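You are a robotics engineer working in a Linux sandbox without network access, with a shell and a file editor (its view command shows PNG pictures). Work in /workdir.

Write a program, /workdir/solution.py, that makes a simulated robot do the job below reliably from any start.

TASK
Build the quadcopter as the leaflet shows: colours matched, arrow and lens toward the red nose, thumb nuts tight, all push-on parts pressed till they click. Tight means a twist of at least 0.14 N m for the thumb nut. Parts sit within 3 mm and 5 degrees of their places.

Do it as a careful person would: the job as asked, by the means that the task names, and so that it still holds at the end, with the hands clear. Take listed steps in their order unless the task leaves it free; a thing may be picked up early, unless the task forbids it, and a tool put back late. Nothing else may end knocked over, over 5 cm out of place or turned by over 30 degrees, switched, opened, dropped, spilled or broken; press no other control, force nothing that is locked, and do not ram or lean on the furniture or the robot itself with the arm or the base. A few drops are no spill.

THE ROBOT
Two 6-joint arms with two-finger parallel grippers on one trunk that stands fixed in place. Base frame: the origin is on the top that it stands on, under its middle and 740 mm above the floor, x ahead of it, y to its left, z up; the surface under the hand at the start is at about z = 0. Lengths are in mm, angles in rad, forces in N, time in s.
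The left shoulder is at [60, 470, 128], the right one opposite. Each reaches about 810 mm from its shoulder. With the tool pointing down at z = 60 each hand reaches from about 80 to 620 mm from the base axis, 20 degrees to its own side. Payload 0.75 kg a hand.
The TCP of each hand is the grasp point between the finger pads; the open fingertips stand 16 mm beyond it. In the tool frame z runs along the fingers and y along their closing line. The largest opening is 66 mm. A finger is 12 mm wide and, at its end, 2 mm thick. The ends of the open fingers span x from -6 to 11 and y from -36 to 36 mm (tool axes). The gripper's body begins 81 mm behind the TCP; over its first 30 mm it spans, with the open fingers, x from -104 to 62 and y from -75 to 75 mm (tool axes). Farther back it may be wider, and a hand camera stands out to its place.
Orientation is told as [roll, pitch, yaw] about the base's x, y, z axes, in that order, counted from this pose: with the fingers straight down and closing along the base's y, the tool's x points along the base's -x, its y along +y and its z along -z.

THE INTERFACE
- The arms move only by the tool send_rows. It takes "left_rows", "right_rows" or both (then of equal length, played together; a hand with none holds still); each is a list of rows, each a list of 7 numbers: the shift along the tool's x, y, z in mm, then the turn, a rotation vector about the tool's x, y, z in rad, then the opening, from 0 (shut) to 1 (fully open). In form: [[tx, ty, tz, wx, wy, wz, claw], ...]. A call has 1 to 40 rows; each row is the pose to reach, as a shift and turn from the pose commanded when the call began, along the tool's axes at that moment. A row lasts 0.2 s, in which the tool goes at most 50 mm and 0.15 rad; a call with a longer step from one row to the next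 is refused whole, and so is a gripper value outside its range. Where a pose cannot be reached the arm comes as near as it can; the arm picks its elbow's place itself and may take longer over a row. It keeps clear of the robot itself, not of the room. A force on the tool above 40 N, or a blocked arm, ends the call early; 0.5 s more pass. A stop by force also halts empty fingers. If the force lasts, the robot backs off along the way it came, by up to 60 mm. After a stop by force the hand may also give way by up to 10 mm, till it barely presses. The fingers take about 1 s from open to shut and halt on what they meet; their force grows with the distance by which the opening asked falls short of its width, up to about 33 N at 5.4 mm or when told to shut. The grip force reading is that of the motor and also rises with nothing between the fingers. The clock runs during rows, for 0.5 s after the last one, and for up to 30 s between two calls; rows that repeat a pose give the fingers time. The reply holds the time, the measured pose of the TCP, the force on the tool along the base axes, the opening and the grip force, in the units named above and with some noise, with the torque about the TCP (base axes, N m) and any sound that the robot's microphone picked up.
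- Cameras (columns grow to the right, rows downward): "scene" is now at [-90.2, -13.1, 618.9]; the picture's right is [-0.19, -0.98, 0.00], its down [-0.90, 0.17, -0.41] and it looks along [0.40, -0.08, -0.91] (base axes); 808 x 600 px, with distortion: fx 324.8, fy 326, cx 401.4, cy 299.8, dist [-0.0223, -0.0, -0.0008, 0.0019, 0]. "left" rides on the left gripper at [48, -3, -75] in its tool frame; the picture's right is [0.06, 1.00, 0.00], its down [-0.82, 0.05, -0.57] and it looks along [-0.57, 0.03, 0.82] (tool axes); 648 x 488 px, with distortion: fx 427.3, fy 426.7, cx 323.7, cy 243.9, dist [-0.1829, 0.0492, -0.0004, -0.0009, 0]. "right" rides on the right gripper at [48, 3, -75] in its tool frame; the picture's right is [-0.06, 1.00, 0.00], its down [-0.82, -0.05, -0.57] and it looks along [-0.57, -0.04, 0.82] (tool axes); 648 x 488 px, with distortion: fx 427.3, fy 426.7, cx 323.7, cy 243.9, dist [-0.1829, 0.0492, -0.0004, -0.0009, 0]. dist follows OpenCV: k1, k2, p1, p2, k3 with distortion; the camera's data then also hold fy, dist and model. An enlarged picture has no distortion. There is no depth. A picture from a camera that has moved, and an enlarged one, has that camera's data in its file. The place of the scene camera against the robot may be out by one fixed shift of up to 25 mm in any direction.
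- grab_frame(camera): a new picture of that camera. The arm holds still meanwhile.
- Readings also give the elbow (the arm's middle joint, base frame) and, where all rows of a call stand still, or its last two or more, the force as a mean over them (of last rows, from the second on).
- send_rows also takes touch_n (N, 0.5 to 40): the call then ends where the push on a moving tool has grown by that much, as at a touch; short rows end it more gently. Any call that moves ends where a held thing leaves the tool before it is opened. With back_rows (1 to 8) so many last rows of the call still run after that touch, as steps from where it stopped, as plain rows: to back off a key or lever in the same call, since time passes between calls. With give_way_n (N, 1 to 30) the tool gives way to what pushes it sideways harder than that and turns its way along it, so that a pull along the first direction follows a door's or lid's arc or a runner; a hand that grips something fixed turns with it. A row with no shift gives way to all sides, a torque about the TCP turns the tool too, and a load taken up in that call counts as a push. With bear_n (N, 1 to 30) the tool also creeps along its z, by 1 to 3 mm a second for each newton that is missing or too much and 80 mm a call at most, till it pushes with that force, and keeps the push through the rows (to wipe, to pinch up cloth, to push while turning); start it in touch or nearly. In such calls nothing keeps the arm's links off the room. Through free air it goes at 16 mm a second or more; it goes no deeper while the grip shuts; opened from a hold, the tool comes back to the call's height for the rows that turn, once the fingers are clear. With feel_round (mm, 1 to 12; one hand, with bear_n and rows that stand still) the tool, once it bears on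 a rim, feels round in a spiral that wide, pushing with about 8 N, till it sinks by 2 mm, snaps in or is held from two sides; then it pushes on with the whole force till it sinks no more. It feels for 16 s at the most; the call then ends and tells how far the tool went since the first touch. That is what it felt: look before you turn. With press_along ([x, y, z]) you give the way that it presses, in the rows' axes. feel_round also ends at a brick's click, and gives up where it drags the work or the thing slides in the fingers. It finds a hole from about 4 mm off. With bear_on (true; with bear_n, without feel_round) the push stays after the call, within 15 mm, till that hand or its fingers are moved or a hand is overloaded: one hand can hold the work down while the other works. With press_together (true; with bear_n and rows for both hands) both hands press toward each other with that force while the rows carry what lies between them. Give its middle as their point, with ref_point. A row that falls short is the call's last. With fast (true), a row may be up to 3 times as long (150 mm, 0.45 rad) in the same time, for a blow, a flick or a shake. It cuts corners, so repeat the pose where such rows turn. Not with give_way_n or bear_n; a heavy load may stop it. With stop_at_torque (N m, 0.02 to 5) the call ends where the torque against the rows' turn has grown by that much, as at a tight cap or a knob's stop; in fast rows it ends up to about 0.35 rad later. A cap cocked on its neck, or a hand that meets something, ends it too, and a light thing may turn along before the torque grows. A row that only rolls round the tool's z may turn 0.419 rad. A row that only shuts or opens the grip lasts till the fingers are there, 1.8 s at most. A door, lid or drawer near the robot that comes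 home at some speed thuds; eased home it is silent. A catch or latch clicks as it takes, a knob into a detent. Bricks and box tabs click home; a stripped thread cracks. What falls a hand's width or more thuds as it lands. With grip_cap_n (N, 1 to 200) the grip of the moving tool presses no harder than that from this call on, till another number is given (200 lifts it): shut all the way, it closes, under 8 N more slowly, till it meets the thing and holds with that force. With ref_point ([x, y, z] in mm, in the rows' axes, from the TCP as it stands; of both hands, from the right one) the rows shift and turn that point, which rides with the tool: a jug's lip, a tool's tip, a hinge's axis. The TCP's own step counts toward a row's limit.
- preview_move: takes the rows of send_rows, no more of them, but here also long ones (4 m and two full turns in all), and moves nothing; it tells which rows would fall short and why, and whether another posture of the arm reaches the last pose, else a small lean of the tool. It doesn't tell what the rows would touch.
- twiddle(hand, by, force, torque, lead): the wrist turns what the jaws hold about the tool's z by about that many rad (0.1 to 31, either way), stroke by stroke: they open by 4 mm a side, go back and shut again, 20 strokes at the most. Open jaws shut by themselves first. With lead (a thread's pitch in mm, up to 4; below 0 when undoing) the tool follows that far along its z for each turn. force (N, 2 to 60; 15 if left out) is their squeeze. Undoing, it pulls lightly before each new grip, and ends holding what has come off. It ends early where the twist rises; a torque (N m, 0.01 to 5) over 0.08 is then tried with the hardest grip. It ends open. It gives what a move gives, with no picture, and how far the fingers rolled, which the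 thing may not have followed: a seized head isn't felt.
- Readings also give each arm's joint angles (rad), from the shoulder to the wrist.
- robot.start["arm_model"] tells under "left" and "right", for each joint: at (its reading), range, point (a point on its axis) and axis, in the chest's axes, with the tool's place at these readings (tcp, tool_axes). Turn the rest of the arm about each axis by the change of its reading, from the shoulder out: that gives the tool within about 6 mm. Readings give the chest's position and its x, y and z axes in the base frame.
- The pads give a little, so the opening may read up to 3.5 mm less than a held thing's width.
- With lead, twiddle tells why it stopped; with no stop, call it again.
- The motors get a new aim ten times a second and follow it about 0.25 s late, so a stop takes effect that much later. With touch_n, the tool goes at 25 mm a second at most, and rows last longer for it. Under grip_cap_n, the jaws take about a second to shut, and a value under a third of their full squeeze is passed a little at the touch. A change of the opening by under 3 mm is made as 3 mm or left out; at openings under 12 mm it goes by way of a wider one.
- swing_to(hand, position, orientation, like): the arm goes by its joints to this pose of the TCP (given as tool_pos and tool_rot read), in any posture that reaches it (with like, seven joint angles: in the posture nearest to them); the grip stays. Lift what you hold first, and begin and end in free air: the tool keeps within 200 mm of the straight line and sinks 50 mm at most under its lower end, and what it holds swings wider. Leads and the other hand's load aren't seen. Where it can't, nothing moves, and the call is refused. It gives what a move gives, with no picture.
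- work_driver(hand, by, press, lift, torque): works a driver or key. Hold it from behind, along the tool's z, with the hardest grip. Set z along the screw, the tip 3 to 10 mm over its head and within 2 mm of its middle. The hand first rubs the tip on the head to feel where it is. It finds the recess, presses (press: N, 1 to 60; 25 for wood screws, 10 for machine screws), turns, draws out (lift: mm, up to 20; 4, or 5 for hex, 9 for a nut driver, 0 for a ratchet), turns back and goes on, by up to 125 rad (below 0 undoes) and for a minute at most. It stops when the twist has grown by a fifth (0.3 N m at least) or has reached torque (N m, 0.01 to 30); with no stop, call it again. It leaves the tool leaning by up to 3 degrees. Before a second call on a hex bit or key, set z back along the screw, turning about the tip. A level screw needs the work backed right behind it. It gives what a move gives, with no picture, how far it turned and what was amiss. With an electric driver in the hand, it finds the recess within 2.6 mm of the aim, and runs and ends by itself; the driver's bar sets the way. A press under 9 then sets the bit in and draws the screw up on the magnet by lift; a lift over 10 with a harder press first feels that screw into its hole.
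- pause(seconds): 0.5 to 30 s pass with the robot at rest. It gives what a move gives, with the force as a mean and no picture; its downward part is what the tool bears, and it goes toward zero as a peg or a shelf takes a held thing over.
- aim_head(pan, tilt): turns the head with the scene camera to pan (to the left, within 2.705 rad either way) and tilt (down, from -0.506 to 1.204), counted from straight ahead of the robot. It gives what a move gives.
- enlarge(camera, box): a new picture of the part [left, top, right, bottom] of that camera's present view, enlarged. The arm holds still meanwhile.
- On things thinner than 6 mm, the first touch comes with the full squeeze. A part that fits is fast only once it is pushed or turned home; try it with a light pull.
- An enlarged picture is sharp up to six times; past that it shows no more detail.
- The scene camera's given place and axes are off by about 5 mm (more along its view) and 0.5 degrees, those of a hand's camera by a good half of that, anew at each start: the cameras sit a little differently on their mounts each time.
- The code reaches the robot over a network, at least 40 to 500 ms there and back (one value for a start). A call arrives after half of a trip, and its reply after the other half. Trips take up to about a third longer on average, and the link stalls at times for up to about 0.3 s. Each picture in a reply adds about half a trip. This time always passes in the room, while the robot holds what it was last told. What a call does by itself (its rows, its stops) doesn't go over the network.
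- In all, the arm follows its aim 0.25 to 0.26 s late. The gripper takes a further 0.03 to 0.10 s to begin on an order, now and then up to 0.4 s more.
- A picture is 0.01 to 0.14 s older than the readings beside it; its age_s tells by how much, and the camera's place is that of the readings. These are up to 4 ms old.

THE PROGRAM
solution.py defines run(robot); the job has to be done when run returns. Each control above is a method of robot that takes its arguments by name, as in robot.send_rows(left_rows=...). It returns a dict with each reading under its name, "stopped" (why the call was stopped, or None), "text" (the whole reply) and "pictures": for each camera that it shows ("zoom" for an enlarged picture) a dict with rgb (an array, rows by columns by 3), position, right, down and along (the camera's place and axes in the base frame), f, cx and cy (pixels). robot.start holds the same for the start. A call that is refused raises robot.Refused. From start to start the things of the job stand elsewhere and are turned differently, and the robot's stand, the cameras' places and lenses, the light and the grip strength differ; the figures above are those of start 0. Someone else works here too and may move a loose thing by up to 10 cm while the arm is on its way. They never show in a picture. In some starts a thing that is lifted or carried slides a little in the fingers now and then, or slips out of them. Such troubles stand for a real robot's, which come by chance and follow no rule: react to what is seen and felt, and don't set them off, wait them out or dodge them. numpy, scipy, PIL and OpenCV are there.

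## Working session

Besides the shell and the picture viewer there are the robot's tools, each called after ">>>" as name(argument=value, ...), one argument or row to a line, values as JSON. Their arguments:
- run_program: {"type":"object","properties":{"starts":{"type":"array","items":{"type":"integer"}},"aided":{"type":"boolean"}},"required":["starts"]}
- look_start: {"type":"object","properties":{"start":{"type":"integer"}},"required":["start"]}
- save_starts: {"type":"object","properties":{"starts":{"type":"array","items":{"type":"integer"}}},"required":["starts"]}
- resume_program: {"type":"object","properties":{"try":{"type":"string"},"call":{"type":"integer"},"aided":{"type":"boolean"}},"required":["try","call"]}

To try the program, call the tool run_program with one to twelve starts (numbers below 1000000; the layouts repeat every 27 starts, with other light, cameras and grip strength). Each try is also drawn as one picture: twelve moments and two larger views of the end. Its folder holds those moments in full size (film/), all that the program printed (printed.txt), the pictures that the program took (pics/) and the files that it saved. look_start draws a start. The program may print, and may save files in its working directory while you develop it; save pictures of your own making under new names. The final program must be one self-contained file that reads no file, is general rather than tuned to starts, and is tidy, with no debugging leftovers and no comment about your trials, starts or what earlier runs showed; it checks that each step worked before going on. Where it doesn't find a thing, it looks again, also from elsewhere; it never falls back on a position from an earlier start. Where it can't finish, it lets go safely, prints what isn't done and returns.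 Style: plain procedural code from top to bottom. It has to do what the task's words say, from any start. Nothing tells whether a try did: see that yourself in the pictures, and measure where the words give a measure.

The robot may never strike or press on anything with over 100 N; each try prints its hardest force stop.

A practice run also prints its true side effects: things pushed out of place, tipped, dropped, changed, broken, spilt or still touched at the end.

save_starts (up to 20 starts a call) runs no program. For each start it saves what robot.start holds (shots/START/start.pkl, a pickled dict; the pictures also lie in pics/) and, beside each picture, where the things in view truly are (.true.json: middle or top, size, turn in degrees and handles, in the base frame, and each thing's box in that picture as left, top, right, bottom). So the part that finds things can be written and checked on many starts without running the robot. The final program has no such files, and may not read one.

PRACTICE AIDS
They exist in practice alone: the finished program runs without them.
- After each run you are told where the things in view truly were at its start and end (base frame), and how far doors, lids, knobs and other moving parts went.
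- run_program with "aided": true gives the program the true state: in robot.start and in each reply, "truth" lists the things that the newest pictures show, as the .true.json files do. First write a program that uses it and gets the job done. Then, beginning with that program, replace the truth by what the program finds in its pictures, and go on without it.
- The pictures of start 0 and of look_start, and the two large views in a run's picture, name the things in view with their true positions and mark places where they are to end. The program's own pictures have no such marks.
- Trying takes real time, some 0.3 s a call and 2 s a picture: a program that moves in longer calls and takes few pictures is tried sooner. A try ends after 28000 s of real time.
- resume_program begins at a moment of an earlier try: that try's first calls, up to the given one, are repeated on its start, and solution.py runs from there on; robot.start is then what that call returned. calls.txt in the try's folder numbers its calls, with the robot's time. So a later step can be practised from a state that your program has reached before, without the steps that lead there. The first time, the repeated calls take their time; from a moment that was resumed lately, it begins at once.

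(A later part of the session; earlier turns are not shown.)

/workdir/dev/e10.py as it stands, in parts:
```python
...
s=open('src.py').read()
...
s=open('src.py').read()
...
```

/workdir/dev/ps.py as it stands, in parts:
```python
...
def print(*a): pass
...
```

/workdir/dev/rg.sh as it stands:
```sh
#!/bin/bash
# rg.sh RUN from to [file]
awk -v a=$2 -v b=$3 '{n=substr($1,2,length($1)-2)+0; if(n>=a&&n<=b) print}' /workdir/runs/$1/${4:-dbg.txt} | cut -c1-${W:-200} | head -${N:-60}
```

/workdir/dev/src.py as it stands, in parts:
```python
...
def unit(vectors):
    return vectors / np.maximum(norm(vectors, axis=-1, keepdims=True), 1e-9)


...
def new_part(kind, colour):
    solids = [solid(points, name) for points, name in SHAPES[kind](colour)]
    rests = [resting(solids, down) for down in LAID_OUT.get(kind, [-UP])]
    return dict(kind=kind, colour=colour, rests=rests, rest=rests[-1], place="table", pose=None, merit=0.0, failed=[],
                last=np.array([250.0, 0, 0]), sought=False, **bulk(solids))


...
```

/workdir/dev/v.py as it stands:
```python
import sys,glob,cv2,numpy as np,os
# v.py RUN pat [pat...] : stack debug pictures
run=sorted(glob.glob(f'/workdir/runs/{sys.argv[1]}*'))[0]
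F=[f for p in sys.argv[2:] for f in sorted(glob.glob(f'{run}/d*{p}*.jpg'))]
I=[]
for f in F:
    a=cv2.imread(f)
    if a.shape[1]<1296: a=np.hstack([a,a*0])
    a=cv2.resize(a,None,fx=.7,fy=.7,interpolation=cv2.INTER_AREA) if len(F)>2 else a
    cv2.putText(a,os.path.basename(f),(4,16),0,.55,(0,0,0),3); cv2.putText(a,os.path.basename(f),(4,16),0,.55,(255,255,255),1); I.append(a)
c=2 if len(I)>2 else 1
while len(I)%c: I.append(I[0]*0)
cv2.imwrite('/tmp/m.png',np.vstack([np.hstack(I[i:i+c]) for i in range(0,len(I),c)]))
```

```bash
cd /workdir/dev && sed -n 1640,2000p src.py
```

```text
    w["held"][hand] = part
    if at_its_seat(w, hand) and is_caught(w, hand):
        part["fast"] = part["kind"] not in (*LAID_ON, "nut")
        count_as_on(w, hand)
        raise Setback(f"the {name_of(part)} holds on to the drone")
    move_to(w, hand, within_reach(hand, shift(0, 0, 45) @ tool))
    shot = take_shot(w, hand, apply(true_tool(w, hand) @ part["grip"], part["middle"]), part["radius"] + 8)
    dbg_pic(shot, 'held', [(part["solids"], shot["tool"] @ part["grip"])])  #D
    fit_grip(w, shot, part, 0.15)


def let_go(w, hand, rise):
    """Opens the fingers a little and draws them back."""
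    w["held"][hand] = None
    if w["claw"][hand] == 0:
        set_jaws(w, hand, w["reply"][hand + "_opening"] + 8)
    tool = true_tool(w, hand)
    sink(w, hand, TIP, -25 * tool[:3, 2], 5)
    move_to(w, hand, within_reach(hand, tool @ shift(0, 0, -rise)))


def set_down(w, hand, part, goal):
    """Lays the held part on the table and looks how it has come to lie."""
    part["last"] = apply(goal, part["middle"])
    travel(w, hand, within_reach(hand, shift(0, 0, 35) @ goal @ inv(part["grip"])))
    fit_grip(w, take_shot(w, hand), part, 0)
    tool = goal @ inv(part["grip"])
    move_to(w, hand, shift(0, 0, 12) @ tool)
    point = apply(part["grip"], part["middle"])
    steer(w, hand, point, shift(0, 0, 4) @ tool, 3, 8)
    sink(w, hand, point, -7 * UP)
    part.update(place="table", failed=[])
    put_on_map(w, part, true_tool(w, hand) @ part["grip"], (5, 5, 0.15, 0.003, 0.003, 0.1))
    let_go(w, hand, 55)
    move_to(w, hand, overlook(w, hand, part, tool), FULL_OPENING)
    shot = look_at(w, hand, part)
    dbg_pic(shot, 'down', [(part["solids"], part["pose"])])  #D
    confirm(w, shot, part)


def shunt_plans(w, part):
    """The ways to set the drone down clear of a part that lies too close to it to be taken."""
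    body, maps = w["body"], height_maps(w, w["body"])
    goals = [shift(x, y) @ body["pose"] @ turn(0, 0, yaw)
             for x, y in product(range(-100, 101, 20), repeat=2) for yaw in (0, 0.3, -0.3)]
    goals = [goal for goal in goals
             if not on_site(goal, part, ROOM) and not any(on_site(goal, other) for other in lying(w, body))]
    return carryings(maps, body, takings(maps, body, body["pose"], True), sorted(goals, key=site_cost)[:3])


def room_making(w, part):
    """A neighbour that may keep the fingers from a part, and the ways to lay it farther off.

    Where there is none, the neighbours are to be looked for afresh.
    """
    neighbours = [other for other in lying(w, part, w["body"]) if apart(part, other) < 45]
    blocks = [bool(takings(height_maps(w, part, other), part, part["pose"], True)) for other in neighbours]
    for k in sorted(range(len(neighbours)), key=lambda k: apart(part, neighbours[k]) - 50 * blocks[k])[:3]:
        other = neighbours[k]
        plans = [plan for plan in relay_plans(w, height_maps(w, other), other, goals_of(w, other))
                 if norm(apply(plan[3], other["middle"]) - middle_of(part)) > part["radius"] + other["radius"] + 45]
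        if plans:
            return other, plans
    plans = shunt_plans(w, part) if part is not w["body"] and apart(part, w["body"]) < 45 else []
    if plans:
        return w["body"], plans
    for other in neighbours + [part] * (part is not w["body"]):
        lose(other, middle_of(other))
    raise Setback(f"no way is found to move the {name_of(part)}")


def carry(w, part, plans):
    """Lays a part elsewhere on the table by the best of the plans; with none, it makes room around the part."""
    if not plans:
        part, plans = room_making(w, part)
    _, hand, hold, goal = plans[0]
    say('===== carry', name_of(part), round(plans[0][0], 1), hand, middle_of(part), goal[:2, 3], 'pinch x', apply(hold, TIP)[0], is_flatwise(hold))  #D
    pick(w, hand, part, hold)
    set_down(w, hand, part, goal)


# ---------------------------------------------------------------- fitting parts to the drone

# per kind: how far above its seat it first meets the drone, and below what height it has gone on
ENTRY = dict(arm=(20.8, 2.2), deck=(11.8, 2.2), nut=(7.8, 5.3), controller=(4.5, 3.2), canopy=(5, 3.6), battery=(10, 5),
             camera=(4.5, 3.2), antenna=(8.4, 5.5), propeller=(8, 4.5))
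LAID_ON = ("arm", "deck")
# how far aside a part has strayed from its seat; how low an unturned nut comes only if it has missed its stud
STRAYED, BESIDE_THE_STUD = 5.5, 1.8
BESIDE = [(0, 0), (0, 0), (1, 1), (-1, -1), (1, -1), (-1, 1)]


def fitted(w, *but):
    return [part for part in w["parts"] if part["place"] == "drone" and not any(part is other for other in but)]


def on_seat(w, kind, corner):
    return next((part for part in fitted(w) if (part["kind"], part["corner"]) == (kind, corner)), None)


def base_of(w, part):
    """The part that carries this one's seat, if that is not the body."""
    if part["kind"] == "propeller":
        return on_seat(w, "arm", part["corner"])
    return on_seat(w, "deck", None) if part["kind"] in TRAYS else None


def rebuild_drone(w):
    """Makes the body's model that of the drone as far as it is built."""
    solids = [solid(apply(part["seat"], s["points"]), s["colour"]) for part in fitted(w) for s in part["solids"]]
    w["body"].update(bulk(w["body"]["bare"] + solids), built=bool(solids))


def fit_on_drone(w, shot, part, seat, spread, reaches=(8, 4)):
    """Measures where a part sits on the drone, starting from this seat; gives that and the fit's quality."""
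    body = w["body"]
    others = [(body["bare"], body["pose"]), *((other["solids"], body["pose"] @ other["seat"]) for other in fitted(w, part)),
              *in_the_way(w, shot, body, body["pose"])]
    pose = body["pose"] @ seat
    found = fit(shot["pics"][:1], shot["camera"], part["solids"], pose, spread, others, reaches)[0]
    found, quality, count, _ = fit(shot["pics"], shot["camera"], part["solids"], found, spread, others, (6, 4), prior=pose)
    return inv(body["pose"]) @ found, quality * min(1, count / 20)


def settle(w, part, seat):
    """Notes where a part sits within the play of its holes, and how high while it is not yet home."""
    off, laid_on = inv(part["ideal"]) @ seat, part["kind"] in LAID_ON
    slack, height = 0.8 if laid_on else 1.5, 0 if laid_on or part["fast"] else max(off[2, 3], 0)
    part["seat"] = part["ideal"] @ shift(*np.clip(off[:2, 3], -slack, slack), height) @ turn(0, 0, yaw_of(off))
    rebuild_drone(w)


def watch_drone(w, shot):
    """Finds the drone near its place on the map, or else takes it off the map."""
    body = w["body"]
    if observe(w, shot, body):
        return
    dump(w, shot, 'nodrone')  #D
    pivot = shift(shot["tool"][:3, 3])
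    turned = [pivot @ turn(0, 0, yaw) @ inv(pivot) @ body["pose"] for yaw in np.arange(-4, 5) * 0.12]
    put_on_map(w, body, best_match(w, shot, body, turned, 25)[1], spread=(3, 3, 0.15, 0.003, 0.003, 0.03))
    remainder = TERMS[shot["hand"]][20:]
    w["cov"][remainder, remainder] += (4 * ERROR_SPREAD[20:]) ** 2
    if observe(w, shot, body, least=0.15):
        return
    lose(body, middle_of(body))
    raise Setback("the drone is not where it was")


def target_of(w, part, base_seat=None):
    """Where the part has to go, given how the part that carries it sits."""
    base = base_of(w, part)
    if base is None:
        return w["body"]["pose"] @ part["ideal"]
    return w["body"]["pose"] @ (base["seat"] if base_seat is None else base_seat) @ inv(base["ideal"]) @ part["ideal"]


def sight_seat(w, hand, part, close=True):
    """Looks at the held part and its seat in one picture; gives the seat's pose."""
    between = (target_of(w, part)[:3, 3] + apply(true_tool(w, hand) @ part["grip"], part["middle"])) / 2
    shot = take_shot(w, hand, between if close else None, part["radius"] + 22)
    fit_grip(w, shot, part, 0.15 * close)
    before = inv(shot["camera"]) @ target_of(w, part)  #D
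    watch_drone(w, shot)
    base, seat = base_of(w, part), None
    if base is not None:
        seat, quality = fit_on_drone(w, shot, base, base["seat"], [0.6, 0.6, 0.3, 0.004, 0.004, 0.02], (6, 3))
        say('base', quality, deg(gap(base["seat"], seat)))  #D
        seat = seat if quality > 0.25 else base["seat"]
        settle(w, base, seat)
    say('seat moved', deg(gap(shot["camera"] @ before, target_of(w, part, seat))))  #D
    dbg_pic(shot, 'seat', [(w["body"]["solids"], w["body"]["pose"]), (part["solids"], shot["tool"] @ part["grip"])])  #D
    target = target_of(w, part, seat)
    tool = target @ inv(part["grip"])
    if norm(wrist_of(hand, tool)) > 599 or -tool[2, 2] < np.cos(0.12 if part["kind"] == "nut" else 0.6):
        raise Setback(f"the {name_of(part)} cannot reach its seat as it is held")
    return target


def vantage(w, hand, part, target):
    """A pose above and near the seat from which the camera sees enough of the drone past the held part."""
    body, pic, tool, choices = w["body"], w["lens"][hand], target @ inv(part["grip"]), []
    rise, maps = max(top_of(body) + 18 - target[2, 3], 30), height_maps(w)
    for x, y in np.mgrid[-70:71:35, -70:71:35].reshape(2, -1).T:
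        pose = within_reach(hand, shift(x * level(tool[:3, 0]) + y * level(tool[:3, 1]) + rise * UP) @ tool, 585)
        view = inv(pose @ w["mount"][hand])
        hiding = [(fingers(GRIPS[part["kind"]][2]), view @ pose), (part["solids"], view @ pose @ part["grip"])]
        rim = outline(pic, body["solids"], view @ body["pose"], hiding, 12)
        inside = in_frame(pic, to_pixels(pic, rim["rays"]), 40)
        slopes = edge_slopes(view, body["pose"], rim["points"][inside], rim["normals"][inside], pic["f"])[2]
        cov = inv(slopes.T @ slopes + np.diag(1 / np.square([5, 5, 5, 0.02, 0.02, 0.1])))
        across = lever(target[:3, 3] - body["pose"][:3, 3])[:2]
        error = np.sqrt(np.trace(across @ cov @ across.T) + cov[5, 5] * min(part["radius"], 50) ** 2)
        choices.append((error + 0.002 * np.hypot(x, y) + 0.3 * min(pose_cost(maps, hand, pose, hand_points(40)), 20), pose))
    return min(choices, key=lambda choice: choice[0])[1]


def sight_closely(w, hand, part, target, height):
    """Looks at the seat from this height over it; the deck, which hides the drone, goes a little aside for that."""
    tool = target @ inv(part["grip"])
    if part["kind"] == "deck":
        move_to(w, hand, shift(0, 0, 24) @ tool)
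        move_to(w, hand, shift(30 * level(tool[:3, 0]) + 24 * UP) @ tool)
    elif height:
        move_to(w, hand, shift(0, 0, height) @ tool)
    return sight_seat(w, hand, part)


def line_up(w, hand, part):
    """Brings the held part to just over its seat; gives the seat's pose."""
    mouth = ENTRY[part["kind"]][0]
    over = vantage(w, hand, part, target_of(w, part))
    travel(w, hand, over)
    target = sight_seat(w, hand, part, close=False)
    tool = target @ inv(part["grip"])
    move_to(w, hand, within_reach(hand, shift(0, 0, over[2, 3] - tool[2, 3]) @ tool))
    target = sight_closely(w, hand, part, target, mouth + 11)
    steer(w, hand, part["grip"][:3, 3], shift(0, 0, mouth + 2.5) @ target @ inv(part["grip"]), 0.7, 3)
    say('at mouth', deg(gap(shift(0, 0, mouth + 2.5) @ target, true_tool(w, hand) @ part["grip"])))  #D
    return target


def height_over(w, hand, part, place):
    return (true_tool(w, hand) @ part["grip"])[2, 3] - place[2]


def circle(w, hand, point):
    """Circles lightly on the rim that holds the tool's point up, so that the part can drop in."""
    centre = apply(true_tool(w, hand), point) - 1.2 * UP
    places = [centre + radius * np.array([np.cos(a), np.sin(a), 0]) for radius in (2, 3, 4) for a in np.arange(6) * PI / 3]
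    send(w, hand, shifts_to(w, hand, point, places + [centre] * 2), free=False)
    doubt(w, w["body"], [2, 2, 0, 0, 0, 0.03])


def tipped_in_fingers(w, hand, part):
    before = part["grip"]
    fit_grip(w, take_shot(w, hand), part, 0)
    return norm(gap(before, part["grip"])[3:]) > 0.15


def lower(w, hand, part, place):
    """Lowers the part toward the place till it is held up; gives its height over the place, or infinity if it strays."""
    point, (mouth, enough), centre, circled = part["grip"][:3, 3], ENTRY[part["kind"]], place, False
    height = wanted = height_over(w, hand, part, place)
    while wanted > -3:
        wanted -= 1.7 if wanted < 6 or wanted > mouth - 4 else 3.5
        step_to(w, hand, point, centre + wanted * UP, free=wanted > mouth + 0.5)
        height = height_over(w, hand, part, place)
        say('   lower', wanted, apply(true_tool(w, hand), point) - place)  #D
        if height - wanted > 2.6:
            press(w, hand, point, 4)
            before, height = height, height_over(w, hand, part, place)
            say('   nudge', apply(true_tool(w, hand), point) - place)  #D
            if before - height < 0.8:
                if circled or height < enough:
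                    break
                circle(w, hand, point)
                say('   CIRCLE', apply(true_tool(w, hand), point) - place)  #D
                if height_over(w, hand, part, place) < height - 1:
                    centre = np.r_[apply(true_tool(w, hand), point)[:2], place[2]]
                circled = True
            wanted = height_over(w, hand, part, place)
        if part["kind"] == "nut" and height < BESIDE_THE_STUD:
            return np.inf
    if part["kind"] == "nut" and circled and tipped_in_fingers(w, hand, part):
        return np.inf
    return height if norm((apply(true_tool(w, hand), point) - place)[:2]) < STRAYED else np.inf


def is_caught(w, hand):
    """Lifts the held part a little; if the drone comes up with it, lets both down again and tells so."""
    body, before, seat = w["body"], true_tool(w, hand), w["held"][hand]["ideal"]
    sink(w, hand, TIP, 10 * UP)
    shot = take_shot(w, hand)
    moved = shot["tool"] @ inv(before)
    fits = [refine(w, shot, body, pose, (4, 4, 4, 0.08, 0.08, 0.08)) for pose in (body["pose"], moved @ body["pose"])]
    pose, quality, _ = max(fits, key=lambda found: found[1])
    rise, lift = ((other @ seat - body["pose"] @ seat)[2, 3] for other in (pose, moved @ body["pose"]))
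    say('CAUGHT?', 'rise', rise, 'lift', lift, [f[1] for f in fits], deg(gap(body["pose"], pose)))  #D
    dump(w, shot, 'caught')  #D
    if quality < 0.2 or rise < max(0.6 * lift, 4):
        return False
    sink(w, hand, TIP, -(lift + 1) * UP)
    doubt(w, body, [3, 3, 0, 0, 0, 0.05])
    return True


def at_its_seat(w, hand):
    """Whether the held part is so near its seat that it may be caught there."""
    part = w["held"][hand]
    if "ideal" not in part or w["body"]["pose"] is None:
        return False
    off = gap(w["body"]["pose"] @ part["ideal"], true_tool(w, hand) @ part["grip"])
    return norm(off[:2]) < STRAYED and off[2] < ENTRY[part["kind"]][0] + 2


def count_as_on(w, hand):
    """Enters the held part as being on its seat."""
    part, w["held"][hand] = w["held"][hand], None
    part.update(place="drone", seat=shift(0, 0, 4.5 * (part["kind"] == "nut")) @ inv(w["body"]["pose"]) @ target_of(w, part))
    rebuild_drone(w)


def slide_on(w, hand, part, target):
    """Lowers the part onto its seat; where it is held up, it lifts it, looks again and tries beside."""
    mouth, enough = ENTRY[part["kind"]]
    for x, y in BESIDE:
        height = lower(w, hand, part, apply(target, (x, y, 0)))
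        say('ATTEMPT', name_of(part), (x, y), 'height', height)  #D
        if height < enough or is_caught(w, hand):
            return
        doubt(w, w["body"], [1.5, 1.5, 0, 0, 0, 0.02])
        target = sight_closely(w, hand, part, target, None)
        start = mouth if part["kind"] == "deck" else min(height, mouth)
        steer(w, hand, part["grip"][:3, 3], target @ shift(0, 0, start + 2.5) @ inv(part["grip"]), 0.8, 3)
    raise Setback(f"the {name_of(part)} does not go onto its seat")


def push_home(w, hand, forces, give, snaps):
    """Presses harder and harder till a snap is heard or the hand has sunk by give mm; tells if it snapped and stayed."""
    start = apply(true_tool(w, hand), TIP)[2]
    for force in forces:
        ran = press(w, hand, TIP, force)
        say('   pressed', force, apply(true_tool(w, hand), TIP)[2] - start, w["reply"][hand + "_wrist_force"], apply(true_tool(w, hand), TIP)[:2])  #D
        if not ran or w["snaps"] > snaps or apply(true_tool(w, hand), TIP)[2] < start - give:
            break
    press(w, hand, TIP, 0)
    return w["snaps"] > snaps


def loosen(w, part):
    """Counts a part that lies on the drone as loose again, so that it is taken off and put on anew."""
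    pose = w["body"]["pose"] @ part["seat"]
    lose(part, apply(pose, part["middle"]))
    rebuild_drone(w)
    put_on_map(w, part, pose, spread=(2, 2, 2, 0.05, 0.05, 0.05))
    part["pose"] = pose


def check_seat(w, hand, part):
    """Looks whether a part sits on its seat, or on the way into it; if it doesn't, it counts as loose again."""
    body, kind = w["body"], part["kind"]
    doubt(w, body, [1.5, 1.5, 0, 0, 0, 0.02])
    shot = take_shot(w, hand, apply(body["pose"] @ part["seat"], part["middle"]), part["radius"] + 14)
    dbg_pic(shot, 'check', [(body["solids"], body["pose"])])  #D
    watch_drone(w, shot)
    if kind == "battery": dump(w, shot, 'check')  #D
    home, yaw = shift(0, 0, part["ideal"][2, 3] - part["seat"][2, 3]) @ part["seat"], 0.3 if kind == "propeller" else 0.05
    fits = [fit_on_drone(w, shot, part, shift(0, 0, height) @ home, [1, 1, 3, 0.05, 0.05, yaw], (14, 6))
            for height in (0, 3, 6)[:1 if part["fast"] else 3]]
    seat, quality = max(fits, key=lambda found: found[1] * (1.15 if found is fits[0] else 1))
    off = gap(home, seat)
    say('CHECK', name_of(part), part["fast"], 'q', quality, 'off seat', deg(off))  #D
    height, tilt = (2.7, 0.07) if kind in LAID_ON else (ENTRY[kind][1] + 2.5, 0.12)
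    if part["fast"] or quality > 0.3 and norm(off[:2]) < 2.7 and -2.7 < off[2] < height and norm(off[3:5]) < tilt:
        start = home if part["fast"] or kind in LAID_ON else shift(0, 0, off[2]) @ home
        settle(w, part, fit_on_drone(w, shot, part, start, [0.4, 0.4, 0.1, 0.002, 0.002, yaw / 2])[0])
        return
    dump(w, shot, 'unseated')  #D
    part["seat"] = seat
    loosen(w, part)
```

```bash
cd /workdir/dev && sed -n 2000,2310p src.py
```

```text
    loosen(w, part)
    if quality < 0.3 or off[2] <= -2.7:
        lose(part, part["last"])
        expect_tipping(w, part)
    raise Setback(f"the {name_of(part)} does not sit right")


def hover_over(w, part, height, opening):
    """Brings an empty hand over a part on the drone, with its fingertips at this height over the part's foot."""
    body, maps, points = w["body"], height_maps(w), hand_points(opening)
    ways = [(hand, shift(0, 0, height) @ turn(0, 0, yaw) @ FINGERS_DOWN @ shift(-TIP)) for hand in HANDS for yaw in ROUND]
    costs = [pose_cost(maps, hand, body["pose"] @ part["seat"] @ hold, points) for hand, hold in ways]
    if min(costs) == np.inf:
        raise Setback(f"the {name_of(part)} on the drone is out of reach")
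    hand, hold = ways[np.argmin(costs)]
    make_room_for(w, hand)
    travel(w, hand, shift(0, 0, 50) @ body["pose"] @ part["seat"] @ hold, FULL_OPENING)
    check_seat(w, hand, part)
    move_to(w, hand, shift(0, 0, 12) @ body["pose"] @ part["seat"] @ hold, opening)
    steer(w, hand, TIP, body["pose"] @ part["seat"] @ hold, 0.7, 4)
    return hand


def press_from_above(w, part):
    """Presses a part home with the fingertips on its top; if it will not click, it is to be put on anew."""
    part["presses"] += 1
    if part["presses"] <= 2:
        hand, snaps = hover_over(w, part, top_of(part) + 2.5, 5), w["snaps"]
        sink(w, hand, TIP, -4.5 * UP, 1.5)
        part["fast"] = push_home(w, hand, (6, 12, 17, 22, 26, 30), 7, snaps)
        let_go(w, hand, 45)
        check_seat(w, hand, part)
    if not part["fast"]:
        loosen(w, part)
        raise Setback(f"the {name_of(part)} does not click")


# ---------------------------------------------------------------- turning the nuts

ROLL_END, NUT_WIDTH, NUT_OPENING = 2.85, GRIPS["nut"][2], 32.0


def roll(w, hand, angle, rate=0.4, **options):
    """Rolls the hand about the middle of its fingertips."""
    start, count = w["aim"][hand], int(abs(angle) / rate) + 1
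    aims = [start @ shift(TIP) @ turn(0, 0, angle * k / count) @ shift(-TIP) for k in range(1, count + 1)]
    return send(w, hand, aims + aims[-1:] * 2, free=False, **options)


def grip_nut_anew(w, hand, nut):
    """With the open fingers over the nut: rolls back and takes it, with the fingers beside the battery tray's wall."""
    body = w["body"]
    across, now = yaw_of(inv(body["pose"]) @ true_tool(w, hand) @ FINGERS_DOWN), joint_reading(w, hand)[5]
    angles = np.linspace(-ROLL_END, PI - ROLL_END, 60) - now
    roll(w, hand, angles[(np.abs(np.cos(across - angles)) < 0.2) | (nut["seat"][0, 3] > 0)][0],
         opening=NUT_OPENING)
    doubt(w, body, [2, 2, 0, 0, 0, 0.05])
    shot = take_shot(w, hand)
    y = yaw_of(body["pose"])  #D
    dbg_pic(shot, 'nut', [(body['solids'], body['pose'])])  #D
    watch_drone(w, shot)
    seat, quality = fit_on_drone(w, shot, nut, nut["seat"], [0.6, 0.6, 1, 0.003, 0.003, 0.01])
    say('drone turned', np.degrees(yaw_of(body['pose']) - y), 'nut', quality, seat[:3, 3] - nut["ideal"][:3, 3])  #D
    if quality > 0.25:
        settle(w, nut, seat)
    else:
        check_seat(w, hand, nut)
    tips = apply(body["pose"], (*nut["seat"][:2, 3], DECK_TOP + 8))
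    steer(w, hand, TIP, shift(tips) @ turn(0, 0, yaw_of(true_tool(w, hand) @ FINGERS_DOWN)) @ FINGERS_DOWN @ shift(-TIP), 0.9, 6)
    set_jaws(w, hand, 0)
    if not gripping(w, hand, NUT_WIDTH):
        raise Setback("the fingers missed the nut on its stud")


def twist_on(w, hand):
    """The twist that the hand puts on the nut, from the torque reading and from how far the wrist trails."""
    lag = wrapped(joints_for(hand, w["aim"][hand])[5] - joint_reading(w, hand)[5])
    say('      twist', w["reply"][hand + "_ft_torque"][2], JOINT_STIFFNESS[5] * lag, 'j6', joint_reading(w, hand)[5], 'tip z', apply(true_tool(w, hand), TIP)[2] - DECK_TOP)  #D
    return (w["reply"][hand + "_ft_torque"][2] + JOINT_STIFFNESS[5] * lag) / 2


def stroke(w, hand):
    """One stroke on the nut while pressing the drone to the mat; gives the twist if the nut came up tight."""
    twists, brisk = [], True
    while joint_reading(w, hand)[5] < ROLL_END - 0.1 and gripping(w, hand, NUT_WIDTH):
        left = ROLL_END - joint_reading(w, hand)[5]
        if brisk:
            press(w, hand, TIP, 7)
            if not roll(w, hand, left, 0.25, stop_at_torque=0.14):
                press(w, hand, TIP, 9)
            twist_on(w, hand)  #D
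            twists, brisk = [], False
            continue
        roll(w, hand, min(0.1, left))
        twists.append(twist_on(w, hand))
        if len(twists) > 1 and (min(twists[-2:]) > 0.27 or len(twists) > 11 or twists[-1] < max(twists) - 0.13):
            roll(w, hand, -twists[-1] / JOINT_STIFFNESS[5])
            return np.mean(sorted(twists)[-3:]) if min(twists[-2:]) < 0.27 else min(twists[-2:])
        brisk = len(twists) > 1 and max(twists) < 0.13
    return 0.0


def screw_down(w, hand, nut):
    """Runs the nut in the fingers down its stud till it is tight; a twist counts only with the fingers off the deck."""
    stiff_strokes = 0
    for count in range(24):
        twist = stroke(w, hand)
        press(w, hand, TIP, 0)
        off_deck = apply(inv(w["body"]["pose"]) @ true_tool(w, hand), TIP)[2] > DECK_TOP + 1.5
        stiff_strokes = stiff_strokes + 1 if twist > 0.21 and off_deck else 0
        say('STROKE', count, 'twist', twist, off_deck, 'height', nut["seat"][2, 3] - DECK_TOP)  #D
        set_jaws(w, hand, 25)
        if stiff_strokes > 2 * (nut["seat"][2, 3] > DECK_TOP + 3.2):
            doubt(w, w["body"], [3, 3, 0, 0, 0, 0.08])
            nut.update(fast=True, seat=nut["ideal"].copy())
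            rebuild_drone(w)
            return
        sink(w, hand, TIP, 13 * UP, 5)
        grip_nut_anew(w, hand, nut)
    raise Setback("a nut does not get tight")


# ---------------------------------------------------------------- the job

STEPS = ([("arm", corner) for corner in range(4)] + [("deck", None)] + [("nut", corner) for corner in range(4)]
         + [(kind, None) for kind in ("controller", "canopy", "battery", "camera", "antenna")]
         + [("propeller", corner) for corner in range(4)])
SETBACKS_PER_STEP = 8


def suits(part, kind, corner):
    return part["kind"] == kind and (kind not in ("arm", "propeller") or part["colour"] == CORNER_COLOURS[corner])


def goals_of(w, part):
    """Where a loose part is to go in the end."""
    step = next(step for step in STEPS if suits(part, *step) and on_seat(w, *step) is None)
    return [w["site"] @ seat for seat in seats(*step)]


def clear_site(w, site, extra, step=None):
    """Lays aside what lies on the site, but for the parts that this step takes anyway."""
    for part in lying(w, w["body"]):
        if part["pose"] is not None and on_site(site, part, extra) and not (step and suits(part, *step)):
            carry(w, part, relay_plans(w, height_maps(w, part), part, goals_of(w, part)))


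def prepare_site(w, kind, corner):
    """Has the body stand where both hands can work on it, with nothing else in the way."""
    body = w["body"]
    if body["pose"] is None:
        search(w, body)
    if w["site"] is None:
        w["site"] = choose_site(w)
        say('site', w["site"][:2, 3], np.degrees(yaw_of(w["site"])), site_cost(w["site"]), site_cost(body["pose"]))  #D
    if site_cost(body["pose"]) > site_cost(w["site"]) + (6 if body.get("built") else 1.5):
        clear_site(w, w["site"], 0)
        maps = height_maps(w, body)
        carry(w, body, carryings(maps, body, takings(maps, body, body["pose"], True), [w["site"]]))
    clear_site(w, body["pose"], 0 if body.get("built") else ROOM, (kind, corner))


def fetch(w, kind, corner):
    """Takes a part for this step so that it can go straight to its seat; gives the hand and the part."""
    for _ in range(4):
        loose = [part for part in w["parts"] if part["place"] == "table" and suits(part, kind, corner)]
        if all(part["pose"] is None for part in loose):
            search(w, loose[0])
        goals, options = [w["body"]["pose"] @ seat for seat in seats(kind, corner)], []
        for part in [part for part in loose if part["pose"] is not None]:
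            maps = height_maps(w, part)
            plans = direct_plans(maps, part, part["pose"], goals)
            options.append((plans[0] if plans else (np.inf,), part, maps))
        plan, part, maps = min(options, key=lambda option: option[0][0] - 20 * on_site(w["body"]["pose"], option[1]))
        if plan[0] > least_cost(maps, part, goals) + 4 or plan[0] == np.inf:
            detours = relay_plans(w, maps, part, goals)
            if plan[0] == np.inf or detours and detours[0][0] + 3 < plan[0]:
                carry(w, part, detours)
                continue
        cost, hand, hold, goal = plan
        say('===== fetch', name_of(part), corner, round(cost, 1), hand, 'lean', np.degrees(np.arccos(-hold[2, 2])), middle_of(part))  #D
        part.update(corner=corner, ideal=inv(w["body"]["pose"]) @ goal, fast=False, presses=0)
        pick(w, hand, part, hold)
        return hand, part
    raise Setback(f"no way is found to bring the {kind} to its seat")


def put_on(w, kind, corner):
    """Fetches a part, puts it on its seat and makes it fast if it is to be."""
    (hand, part), snaps = fetch(w, kind, corner), w["snaps"]
    slide_on(w, hand, part, line_up(w, hand, part))
    count_as_on(w, hand)
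    if kind == "nut":
        screw_down(w, hand, part)
    elif kind in LAID_ON:
        push_home(w, hand, (3,), 3, snaps)
    else:
        part["fast"] = push_home(w, hand, (9, 13, 17, 20, 23, 26), 4, snaps)
    let_go(w, hand, 45)
    check_seat(w, hand, part)
    part["fast"] |= kind in LAID_ON


def do_step(w, kind, corner):
    """Does what is left of a step."""
    if not w["surveyed"]:
        survey(w)
    for part in w["parts"]:
        if part["place"] == "table" and part["pose"] is None and not part["sought"]:
            search(w, part)
    prepare_site(w, kind, corner)
    part = on_seat(w, kind, corner)
    if part is None:
        put_on(w, kind, corner)
    elif kind == "nut":
        hand = hover_over(w, part, 19, NUT_OPENING)
        grip_nut_anew(w, hand, part)
        screw_down(w, hand, part)
        let_go(w, hand, 45)
    elif kind in LAID_ON:
        hover_over(w, part, 50, FULL_OPENING)
        part["fast"] = True
    else:
        press_from_above(w, part)


def recover(w):
    """After a setback: gets both hands free and clear of the work."""
    for hand in HANDS:
        part, tool = w["held"][hand], true_tool(w, hand)
        if part:
            w["held"][hand] = None
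            set_jaws(w, hand, 0)
            if w["reply"][hand + "_opening"] > 3:
                w["held"][hand] = part
                if at_its_seat(w, hand) and is_caught(w, hand):
                    count_as_on(w, hand)
                else:
                    sink(w, hand, TIP, 25 * UP, 3)
            else:
                lose(part, apply(tool @ part["grip"], part["middle"]))
                expect_tipping(w, part)
        if not w["held"][hand] and tool[2, 3] < 110:
            let_go(w, hand, 70)
        bend_elbow(w, hand)
    for hand in HANDS:
        if w["held"][hand]:
            put_back(w, hand, w["held"][hand])


def put_back(w, hand, part):
    """Lays a held part on a free spot."""
    if part is w["body"]:
        goals = [w["site"]]
    else:
        if w["body"]["pose"] is None:
            search(w, w["body"])
        tool = true_tool(w, hand)
        goals = [goal for spot in free_spots(w, height_maps(w), part, tool[:3, 3], [hand], dict.fromkeys(HANDS, 0))
                 for goal in layings(part, spot)]
    plans = carryings(height_maps(w), part, [(0, hand, inv(part["grip"]))], goals)
    if not plans:
        raise Setback(f"no place is found to lay down the {name_of(part)}")
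    make_room_for(w, hand)
    set_down(w, hand, part, plans[0][3])


def is_done(w, kind, corner):
    part = on_seat(w, kind, corner)
    return part is not None and part["fast"]


def build(w):
    """Takes the steps in their order; stops at one that fails again and again."""
    for kind, corner in STEPS:
        setbacks, shaken = 0, False
        while not is_done(w, kind, corner) or shaken:
            try:
                if shaken:
                    recover(w)
                    shaken = False
                else:
                    do_step(w, kind, corner)
            except (Setback, w["robot"].Refused, np.linalg.LinAlgError) as trouble:
                print(f"{kind}: {trouble}")
                say('SETBACK', kind, corner, trouble)  #D
                checkpoint(w, 'setback')  #D
                setbacks, shaken = setbacks + 1, True
                if setbacks > SETBACKS_PER_STEP:
                    return
        checkpoint(w, f'{kind}{corner}')  #D


def finish(w):
    """Frees and parks the hands and tells what is not done."""
    for hand in HANDS:
        try:
            if w["held"][hand]:
                recover(w)
            park(w, hand)
        except (Setback, w["robot"].Refused) as trouble:
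            print(trouble)
    undone = [kind for kind, corner in STEPS if not is_done(w, kind, corner)]
    print("Not done: " + ", ".join(undone) if undone else "The quadcopter is built.")
```

```bash
cd /workdir/dev && N=70 W=170 ./rg.sh 060_start21 300 440; ls /workdir/runs/060_start21 | grep -E "^d0(3[2-9]|4)" | tr '\n' ' '
```

```text
[304]   match orange arm [(0.08, -49)]
[304]   match orange arm [(0.35, -146)]
[304]   match orange arm [(0.05, -50), (0.01, -118)]
[304]   match orange arm [(0.03, -57), (0.01, -132)]
[304]   match orange arm [(0.02, -28)]
[304]   observe orange arm 0.52 [-1.41  2.91  3.42  1.31 -2.94  0.99]
[304]   observe orange propeller 0.54 [  6.7  -10.37  -1.69   2.25   3.42  -5.34]
[308]   observe orange arm 0.67 [-0.12 -0.09  0.01  0.04 -1.31 -0.16]
[315] closed 8.6 33.0 [ 0.09 -0.49  0.12 -0.54 -0.02  0.08]
[318] grip orange arm q 0.71 1 change [ 0.04  0.27  1.2   0.02  2.75 -0.4 ] open 8.6
[321] grip orange arm q 0.58 1 change [ 0.18 -0.14 -0.06  0.02  1.02  0.21] open 8.6
[331]   match orange arm [(0.02, 12)]
[331]   match orange arm [(0.54, 0)]
[331]   match orange arm [(0.0, 54), (0.01, 37)]
[331]   match orange arm [(0.09, 3)]
[331]   match orange arm [(0.01, 25)]
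[331]   observe orange arm 0.71 [-0.    0.05  0.61  0.49  0.71 -0.09]
[331] ===== carry purple arm 0.7 left [396.1  266.3   21.57] [370.   247.51] pinch x 62.0 False
[335]   observe body 0.0 [ 0.  0.  0. -0. -0. -0.]
[335]   observe purple arm 0.43 [ 0.47 -0.58 -1.43 -8.99 -3.96 -2.28]
[335]   observe antenna 0.82 [ 0.85  1.54 -0.83 -2.54 -2.4   0.21]
[339]   observe purple arm 0.6 [ 0.09  0.15  0.4   5.65 -6.13 -0.05]
[345] closed 8.6 32.5 [-0.01  0.23 -0.25 -0.12 -0.21 -0.12]
[345] SETBACK arm 2 the fingers missed the purple arm
[345] CHECKPOINT setback cpu 44 real 360
[348] ===== carry purple arm 1.2 left [394.93 265.67  23.28] [347.03 257.03] pinch x 62.0 False
[352]   observe body 0.49 [ 1.93  1.91 -0.85  0.63 -0.4  -1.14]
[352]   observe purple arm 0.43 [-7.55 -2.11 -1.41 -6.23  1.61 -4.01]
[356]   observe purple arm 0.13 [-1.07  3.15  2.27 -3.14  2.79 -7.4 ]
[356]   observe body 0.4 [-0.53 -1.22 -1.45  0.66 -0.11 -1.56]
[356]   observe purple arm 0.32 [-1.83  2.33  1.93 -5.99  3.37 -8.96]
[356] SETBACK arm 2 the purple arm is not where it was
[356] CHECKPOINT setback cpu 48 real 375
[373] ===== carry purple arm 1.8 left [389.11 267.88  20.84] [350.   247.51] pinch x 62.0 False
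[376]   match purple arm [(0.15, 153)]
[376]   match purple arm [(0.14, 147), (0.04, -35)]
[376]   match purple arm [(0.16, -14)]
[376]   match purple arm [(0.12, 152), (0.16, -25)]
[376]   match purple arm [(0.1, 153)]
[376] SETBACK arm 2 the purple arm lies otherwise than it did
[376] CHECKPOINT setback cpu 61 real 418
[376] ===== carry purple arm 0.9 left [384.15 258.68  11.78] [372.97 257.03] pinch x 62.0 False
[379]   match purple arm [(0.04, 174), (0.12, -16)]
[379]   match purple arm [(0.18, -27), (0.02, 155)]
[379]   match purple arm [(0.1, -9)]
[379]   match purple arm [(0.12, 165), (0.17, -19)]
[379]   match purple arm [(0.17, -13), (0.09, 167)]
[379] SETBACK arm 2 the purple arm lies otherwise than it did
[379] CHECKPOINT setback cpu 64 real 428
[381] ===== carry purple arm 0.9 left [386.23 267.61  11.78] [372.97 257.03] pinch x 62.0 False
[385]   match purple arm [(0.07, 150), (0.14, -21)]
[385]   match purple arm [(0.1, -28), (0.05, 153)]
[385]   match purple arm [(0.1, -20), (0.02, 171)]
[385]   match purple arm [(0.18, -25), (0.04, 150)]
[385]   match purple arm [(0.03, 146)]
[385] SETBACK arm 2 the purple arm lies otherwise than it did
[385] CHECKPOINT setback cpu 68 real 440
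[387] ===== carry purple arm 2.2 left [391.26 266.35  20.9 ] [350.   247.51] pinch x 62.0 False
[390]   match purple arm [(0.07, 150)]
[390]   match purple arm [(0.09, -27)]
[390]   match purple arm [(0.09, -19), (0.03, 167)]
[390]   match purple arm [(0.2, -25), (0.03, 145)]
[390]   match purple arm [(0.11, 155)]
[390]   observe purple arm 0.54 [-0.58  0.15 -0.62  0.81 -5.97  2.91]
[390]   observe antenna 0.85 [ 0.49  0.71 -1.14 -0.55 -0.6  -0.03]
[394]   observe purple arm 0.51 [ 0.37 -0.34  0.12 -0.26 -5.75  2.47]
[400] closed 8.4 32.8 [ 0.01 -0.07  0.96  0.   -0.08 -0.01]
[400] SETBACK arm 2 the fingers missed the purple arm
[400] CHECKPOINT setback cpu 70 real 453
[403] ===== carry purple arm 4.0 left [389.91 266.58  22.49] [327.03 257.03] pinch x 62.0 False
d0331_down.jpg d0335_look1.jpg d0339_look2.jpg d0352_look1.jpg d0356_look2.jpg d0363_lookout.jpg d0365_lookout.jpg d0367_lookout.jpg d0369_lookout.jpg d0371_lookout.jpg d0373_lookout.jpg d0376_look1.jpg d0379_look1.jpg d0385_look1.jpg d0390_look1.jpg d0394_look2.jpg d0407_look1.jpg d0411_lookout.jpg d0415_look1.jpg d0419_look2.jpg 
```

```bash
cd /workdir/dev && python v.py 060_start21 0335 0339 0376 0379 0394 0419; N=70 W=170 ./rg.sh 060_start21 403 440
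```

```text
[403] ===== carry purple arm 4.0 left [389.91 266.58  22.49] [327.03 257.03] pinch x 62.0 False
[407]   observe body 0.47 [ 1.97  1.78 -0.68  0.55 -0.48 -0.5 ]
[407]   observe purple arm 0.29 [ 1.45 -4.42 -0.81 -1.44 -1.83 -4.92]
[407] SETBACK arm 2 the purple arm is not where it was
[407] CHECKPOINT setback cpu 74 real 463
[411] ===== carry purple arm 4.1 left [383.1  269.1   20.41] [372.97 257.03] pinch x 62.0 False
[415]   match purple arm [(0.07, 163), (0.12, -19)]
[415]   match purple arm [(0.21, -29)]
[415]   match purple arm [(0.19, -15)]
[415]   match purple arm [(0.26, -22), (0.08, 161)]
[415]   match purple arm [(0.13, 161), (0.21, -17)]
[415]   observe purple arm 0.65 [  2.63  -0.24   2.52   2.88 -10.93   3.34]
[415]   observe antenna 0.9 [ 0.75  0.74 -0.   -0.35 -1.    0.28]
[419]   observe purple arm 0.65 [ 1.82 -0.64  1.77  1.98 -8.58  2.18]
[425] closed 8.6 32.3 [ 0.21  0.55 -0.6   0.2   0.28 -0.13]
[425] SETBACK arm 2 the fingers missed the purple arm
[425] CHECKPOINT setback cpu 78 real 483
```

View /tmp/m.png

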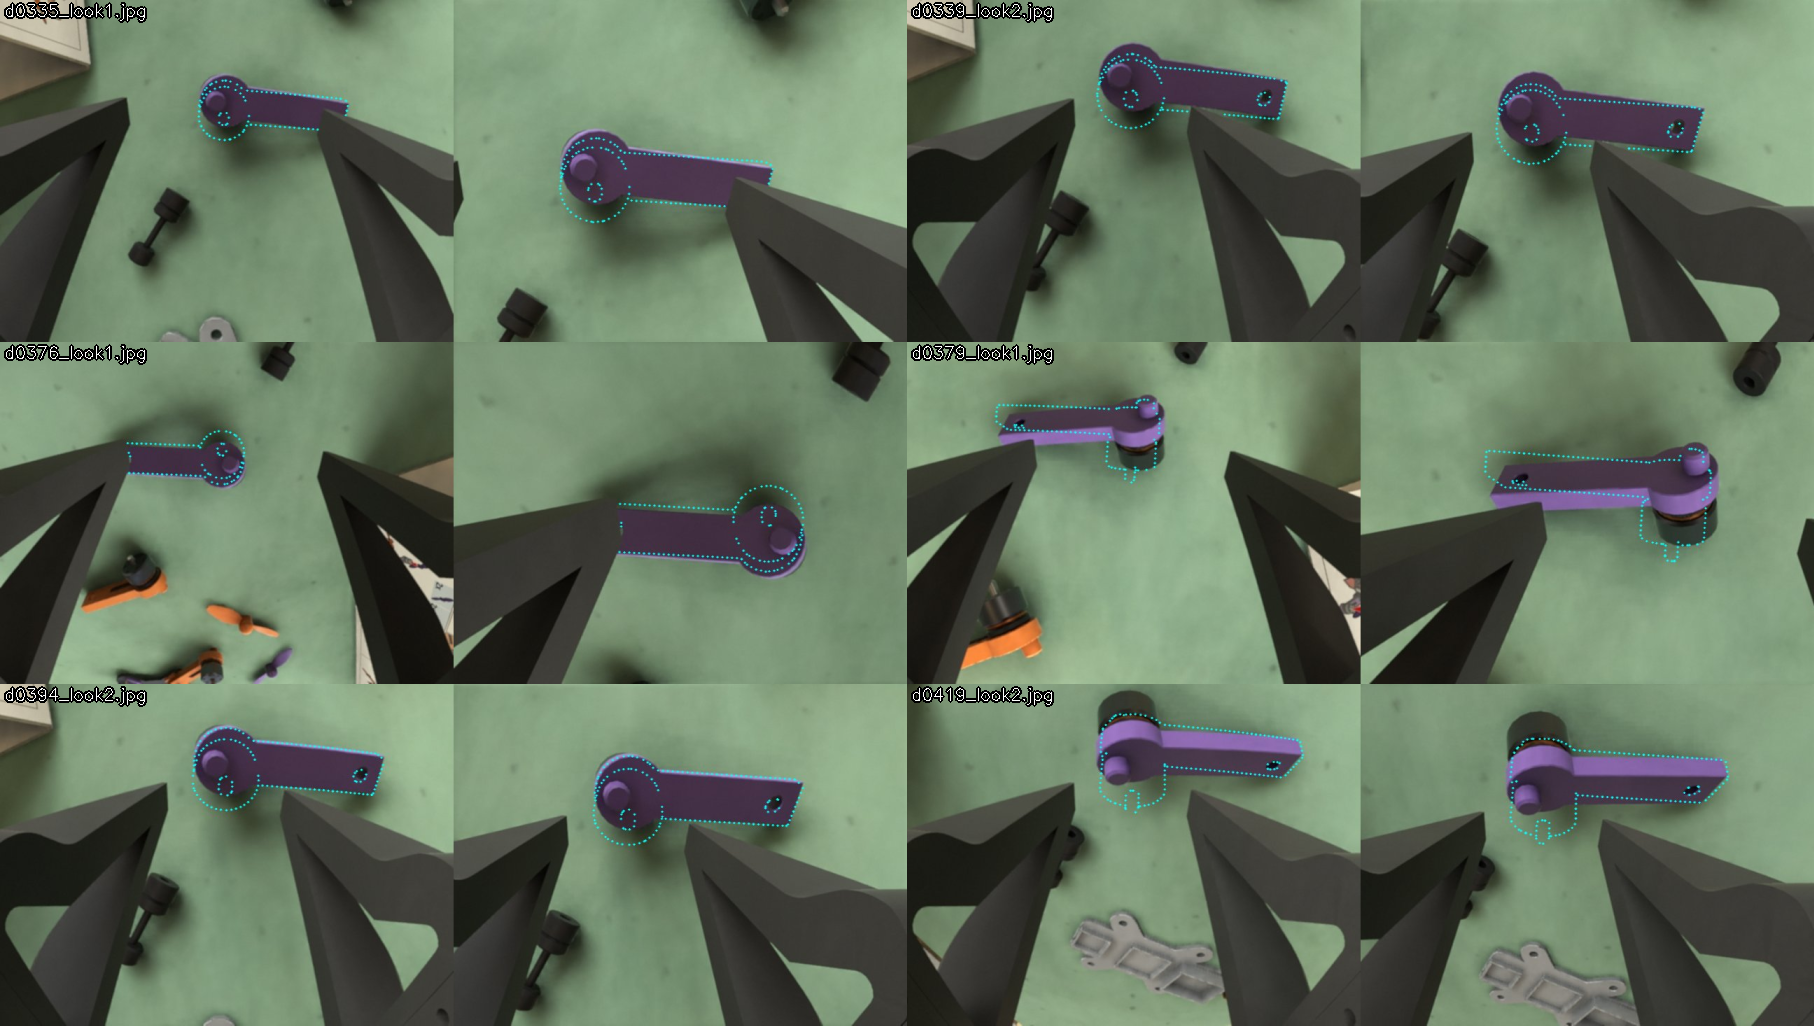

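```bash
cd /workdir/dev && cat > t_rests.py <<'E'
from src import *
np.set_printoptions(precision=2, suppress=True)
def rests(kind, colour, com):
    p = new_part(kind, colour)
    pts = np.vstack([s['points'] for s in p['solids']])
    hull = ConvexHull(pts)
    # roll-out simulation: minimise the height of the COM from random directions
    rng = np.random.default_rng(0)
    out = []
    for _ in range(600):
        d = unit(rng.normal(size=3))
        h = lambda d: ((pts - com) @ d.T).max(0)
        step = 0.03
        for it in range(400):
            c = unit(d + step * rng.normal(size=(24, 3)))
            hs = h(c)
            if hs.min() < h(d[None])[0] - 1e-6: d = c[hs.argmin()]
            elif it > 200: step *= 0.9
        for o in out:
            if o[0] @ d > 0.985: o[1] += 1; break
        else: out.append([d, 1, h(d[None])[0]])
    for d, n, hh in sorted(out, key=lambda o: -o[1]): print(kind, d, n / 600, round(hh, 1))
rests('arm', 'purple', np.array([50, 0, 14.]))
print()
rests('arm', 'purple', np.array([42, 0, 10.]))
E
python t_rests.py; grep -n "purple" /workdir/runs/060_start21/*.txt | grep -i -E "tilt|upside" | tail -3
```

```text
arm [-0.07 -1.    0.07] 0.2816666666666667 12.9
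arm [-0.07  1.    0.07] 0.28 12.9
arm [-0.25 -0.56  0.79] 0.12666666666666668 15.5
arm [-0.25  0.56  0.79] 0.09666666666666666 15.5
arm [-0.11  0.   -0.99] 0.07333333333333333 20.4
arm [-0.36 -0.    0.93] 0.05333333333333334 16.9
arm [-0.05 -0.63 -0.78] 0.045 18.9
arm [-0.05  0.63 -0.78] 0.043333333333333335 18.9

arm [-0.07 -1.    0.07] 0.2783333333333333 12.6
arm [-0.07  1.    0.07] 0.265 12.6
arm [-0.11 -0.   -0.99] 0.10666666666666667 15.5
arm [-0.05 -0.63 -0.78] 0.08333333333333333 15.5
arm [-0.05  0.63 -0.78] 0.07833333333333334 15.5
arm [-0.36 -0.    0.93] 0.07 17.7
arm [-0.25 -0.56  0.79] 0.06166666666666667 16.7
arm [-0.25  0.56  0.79] 0.056666666666666664 16.7
```

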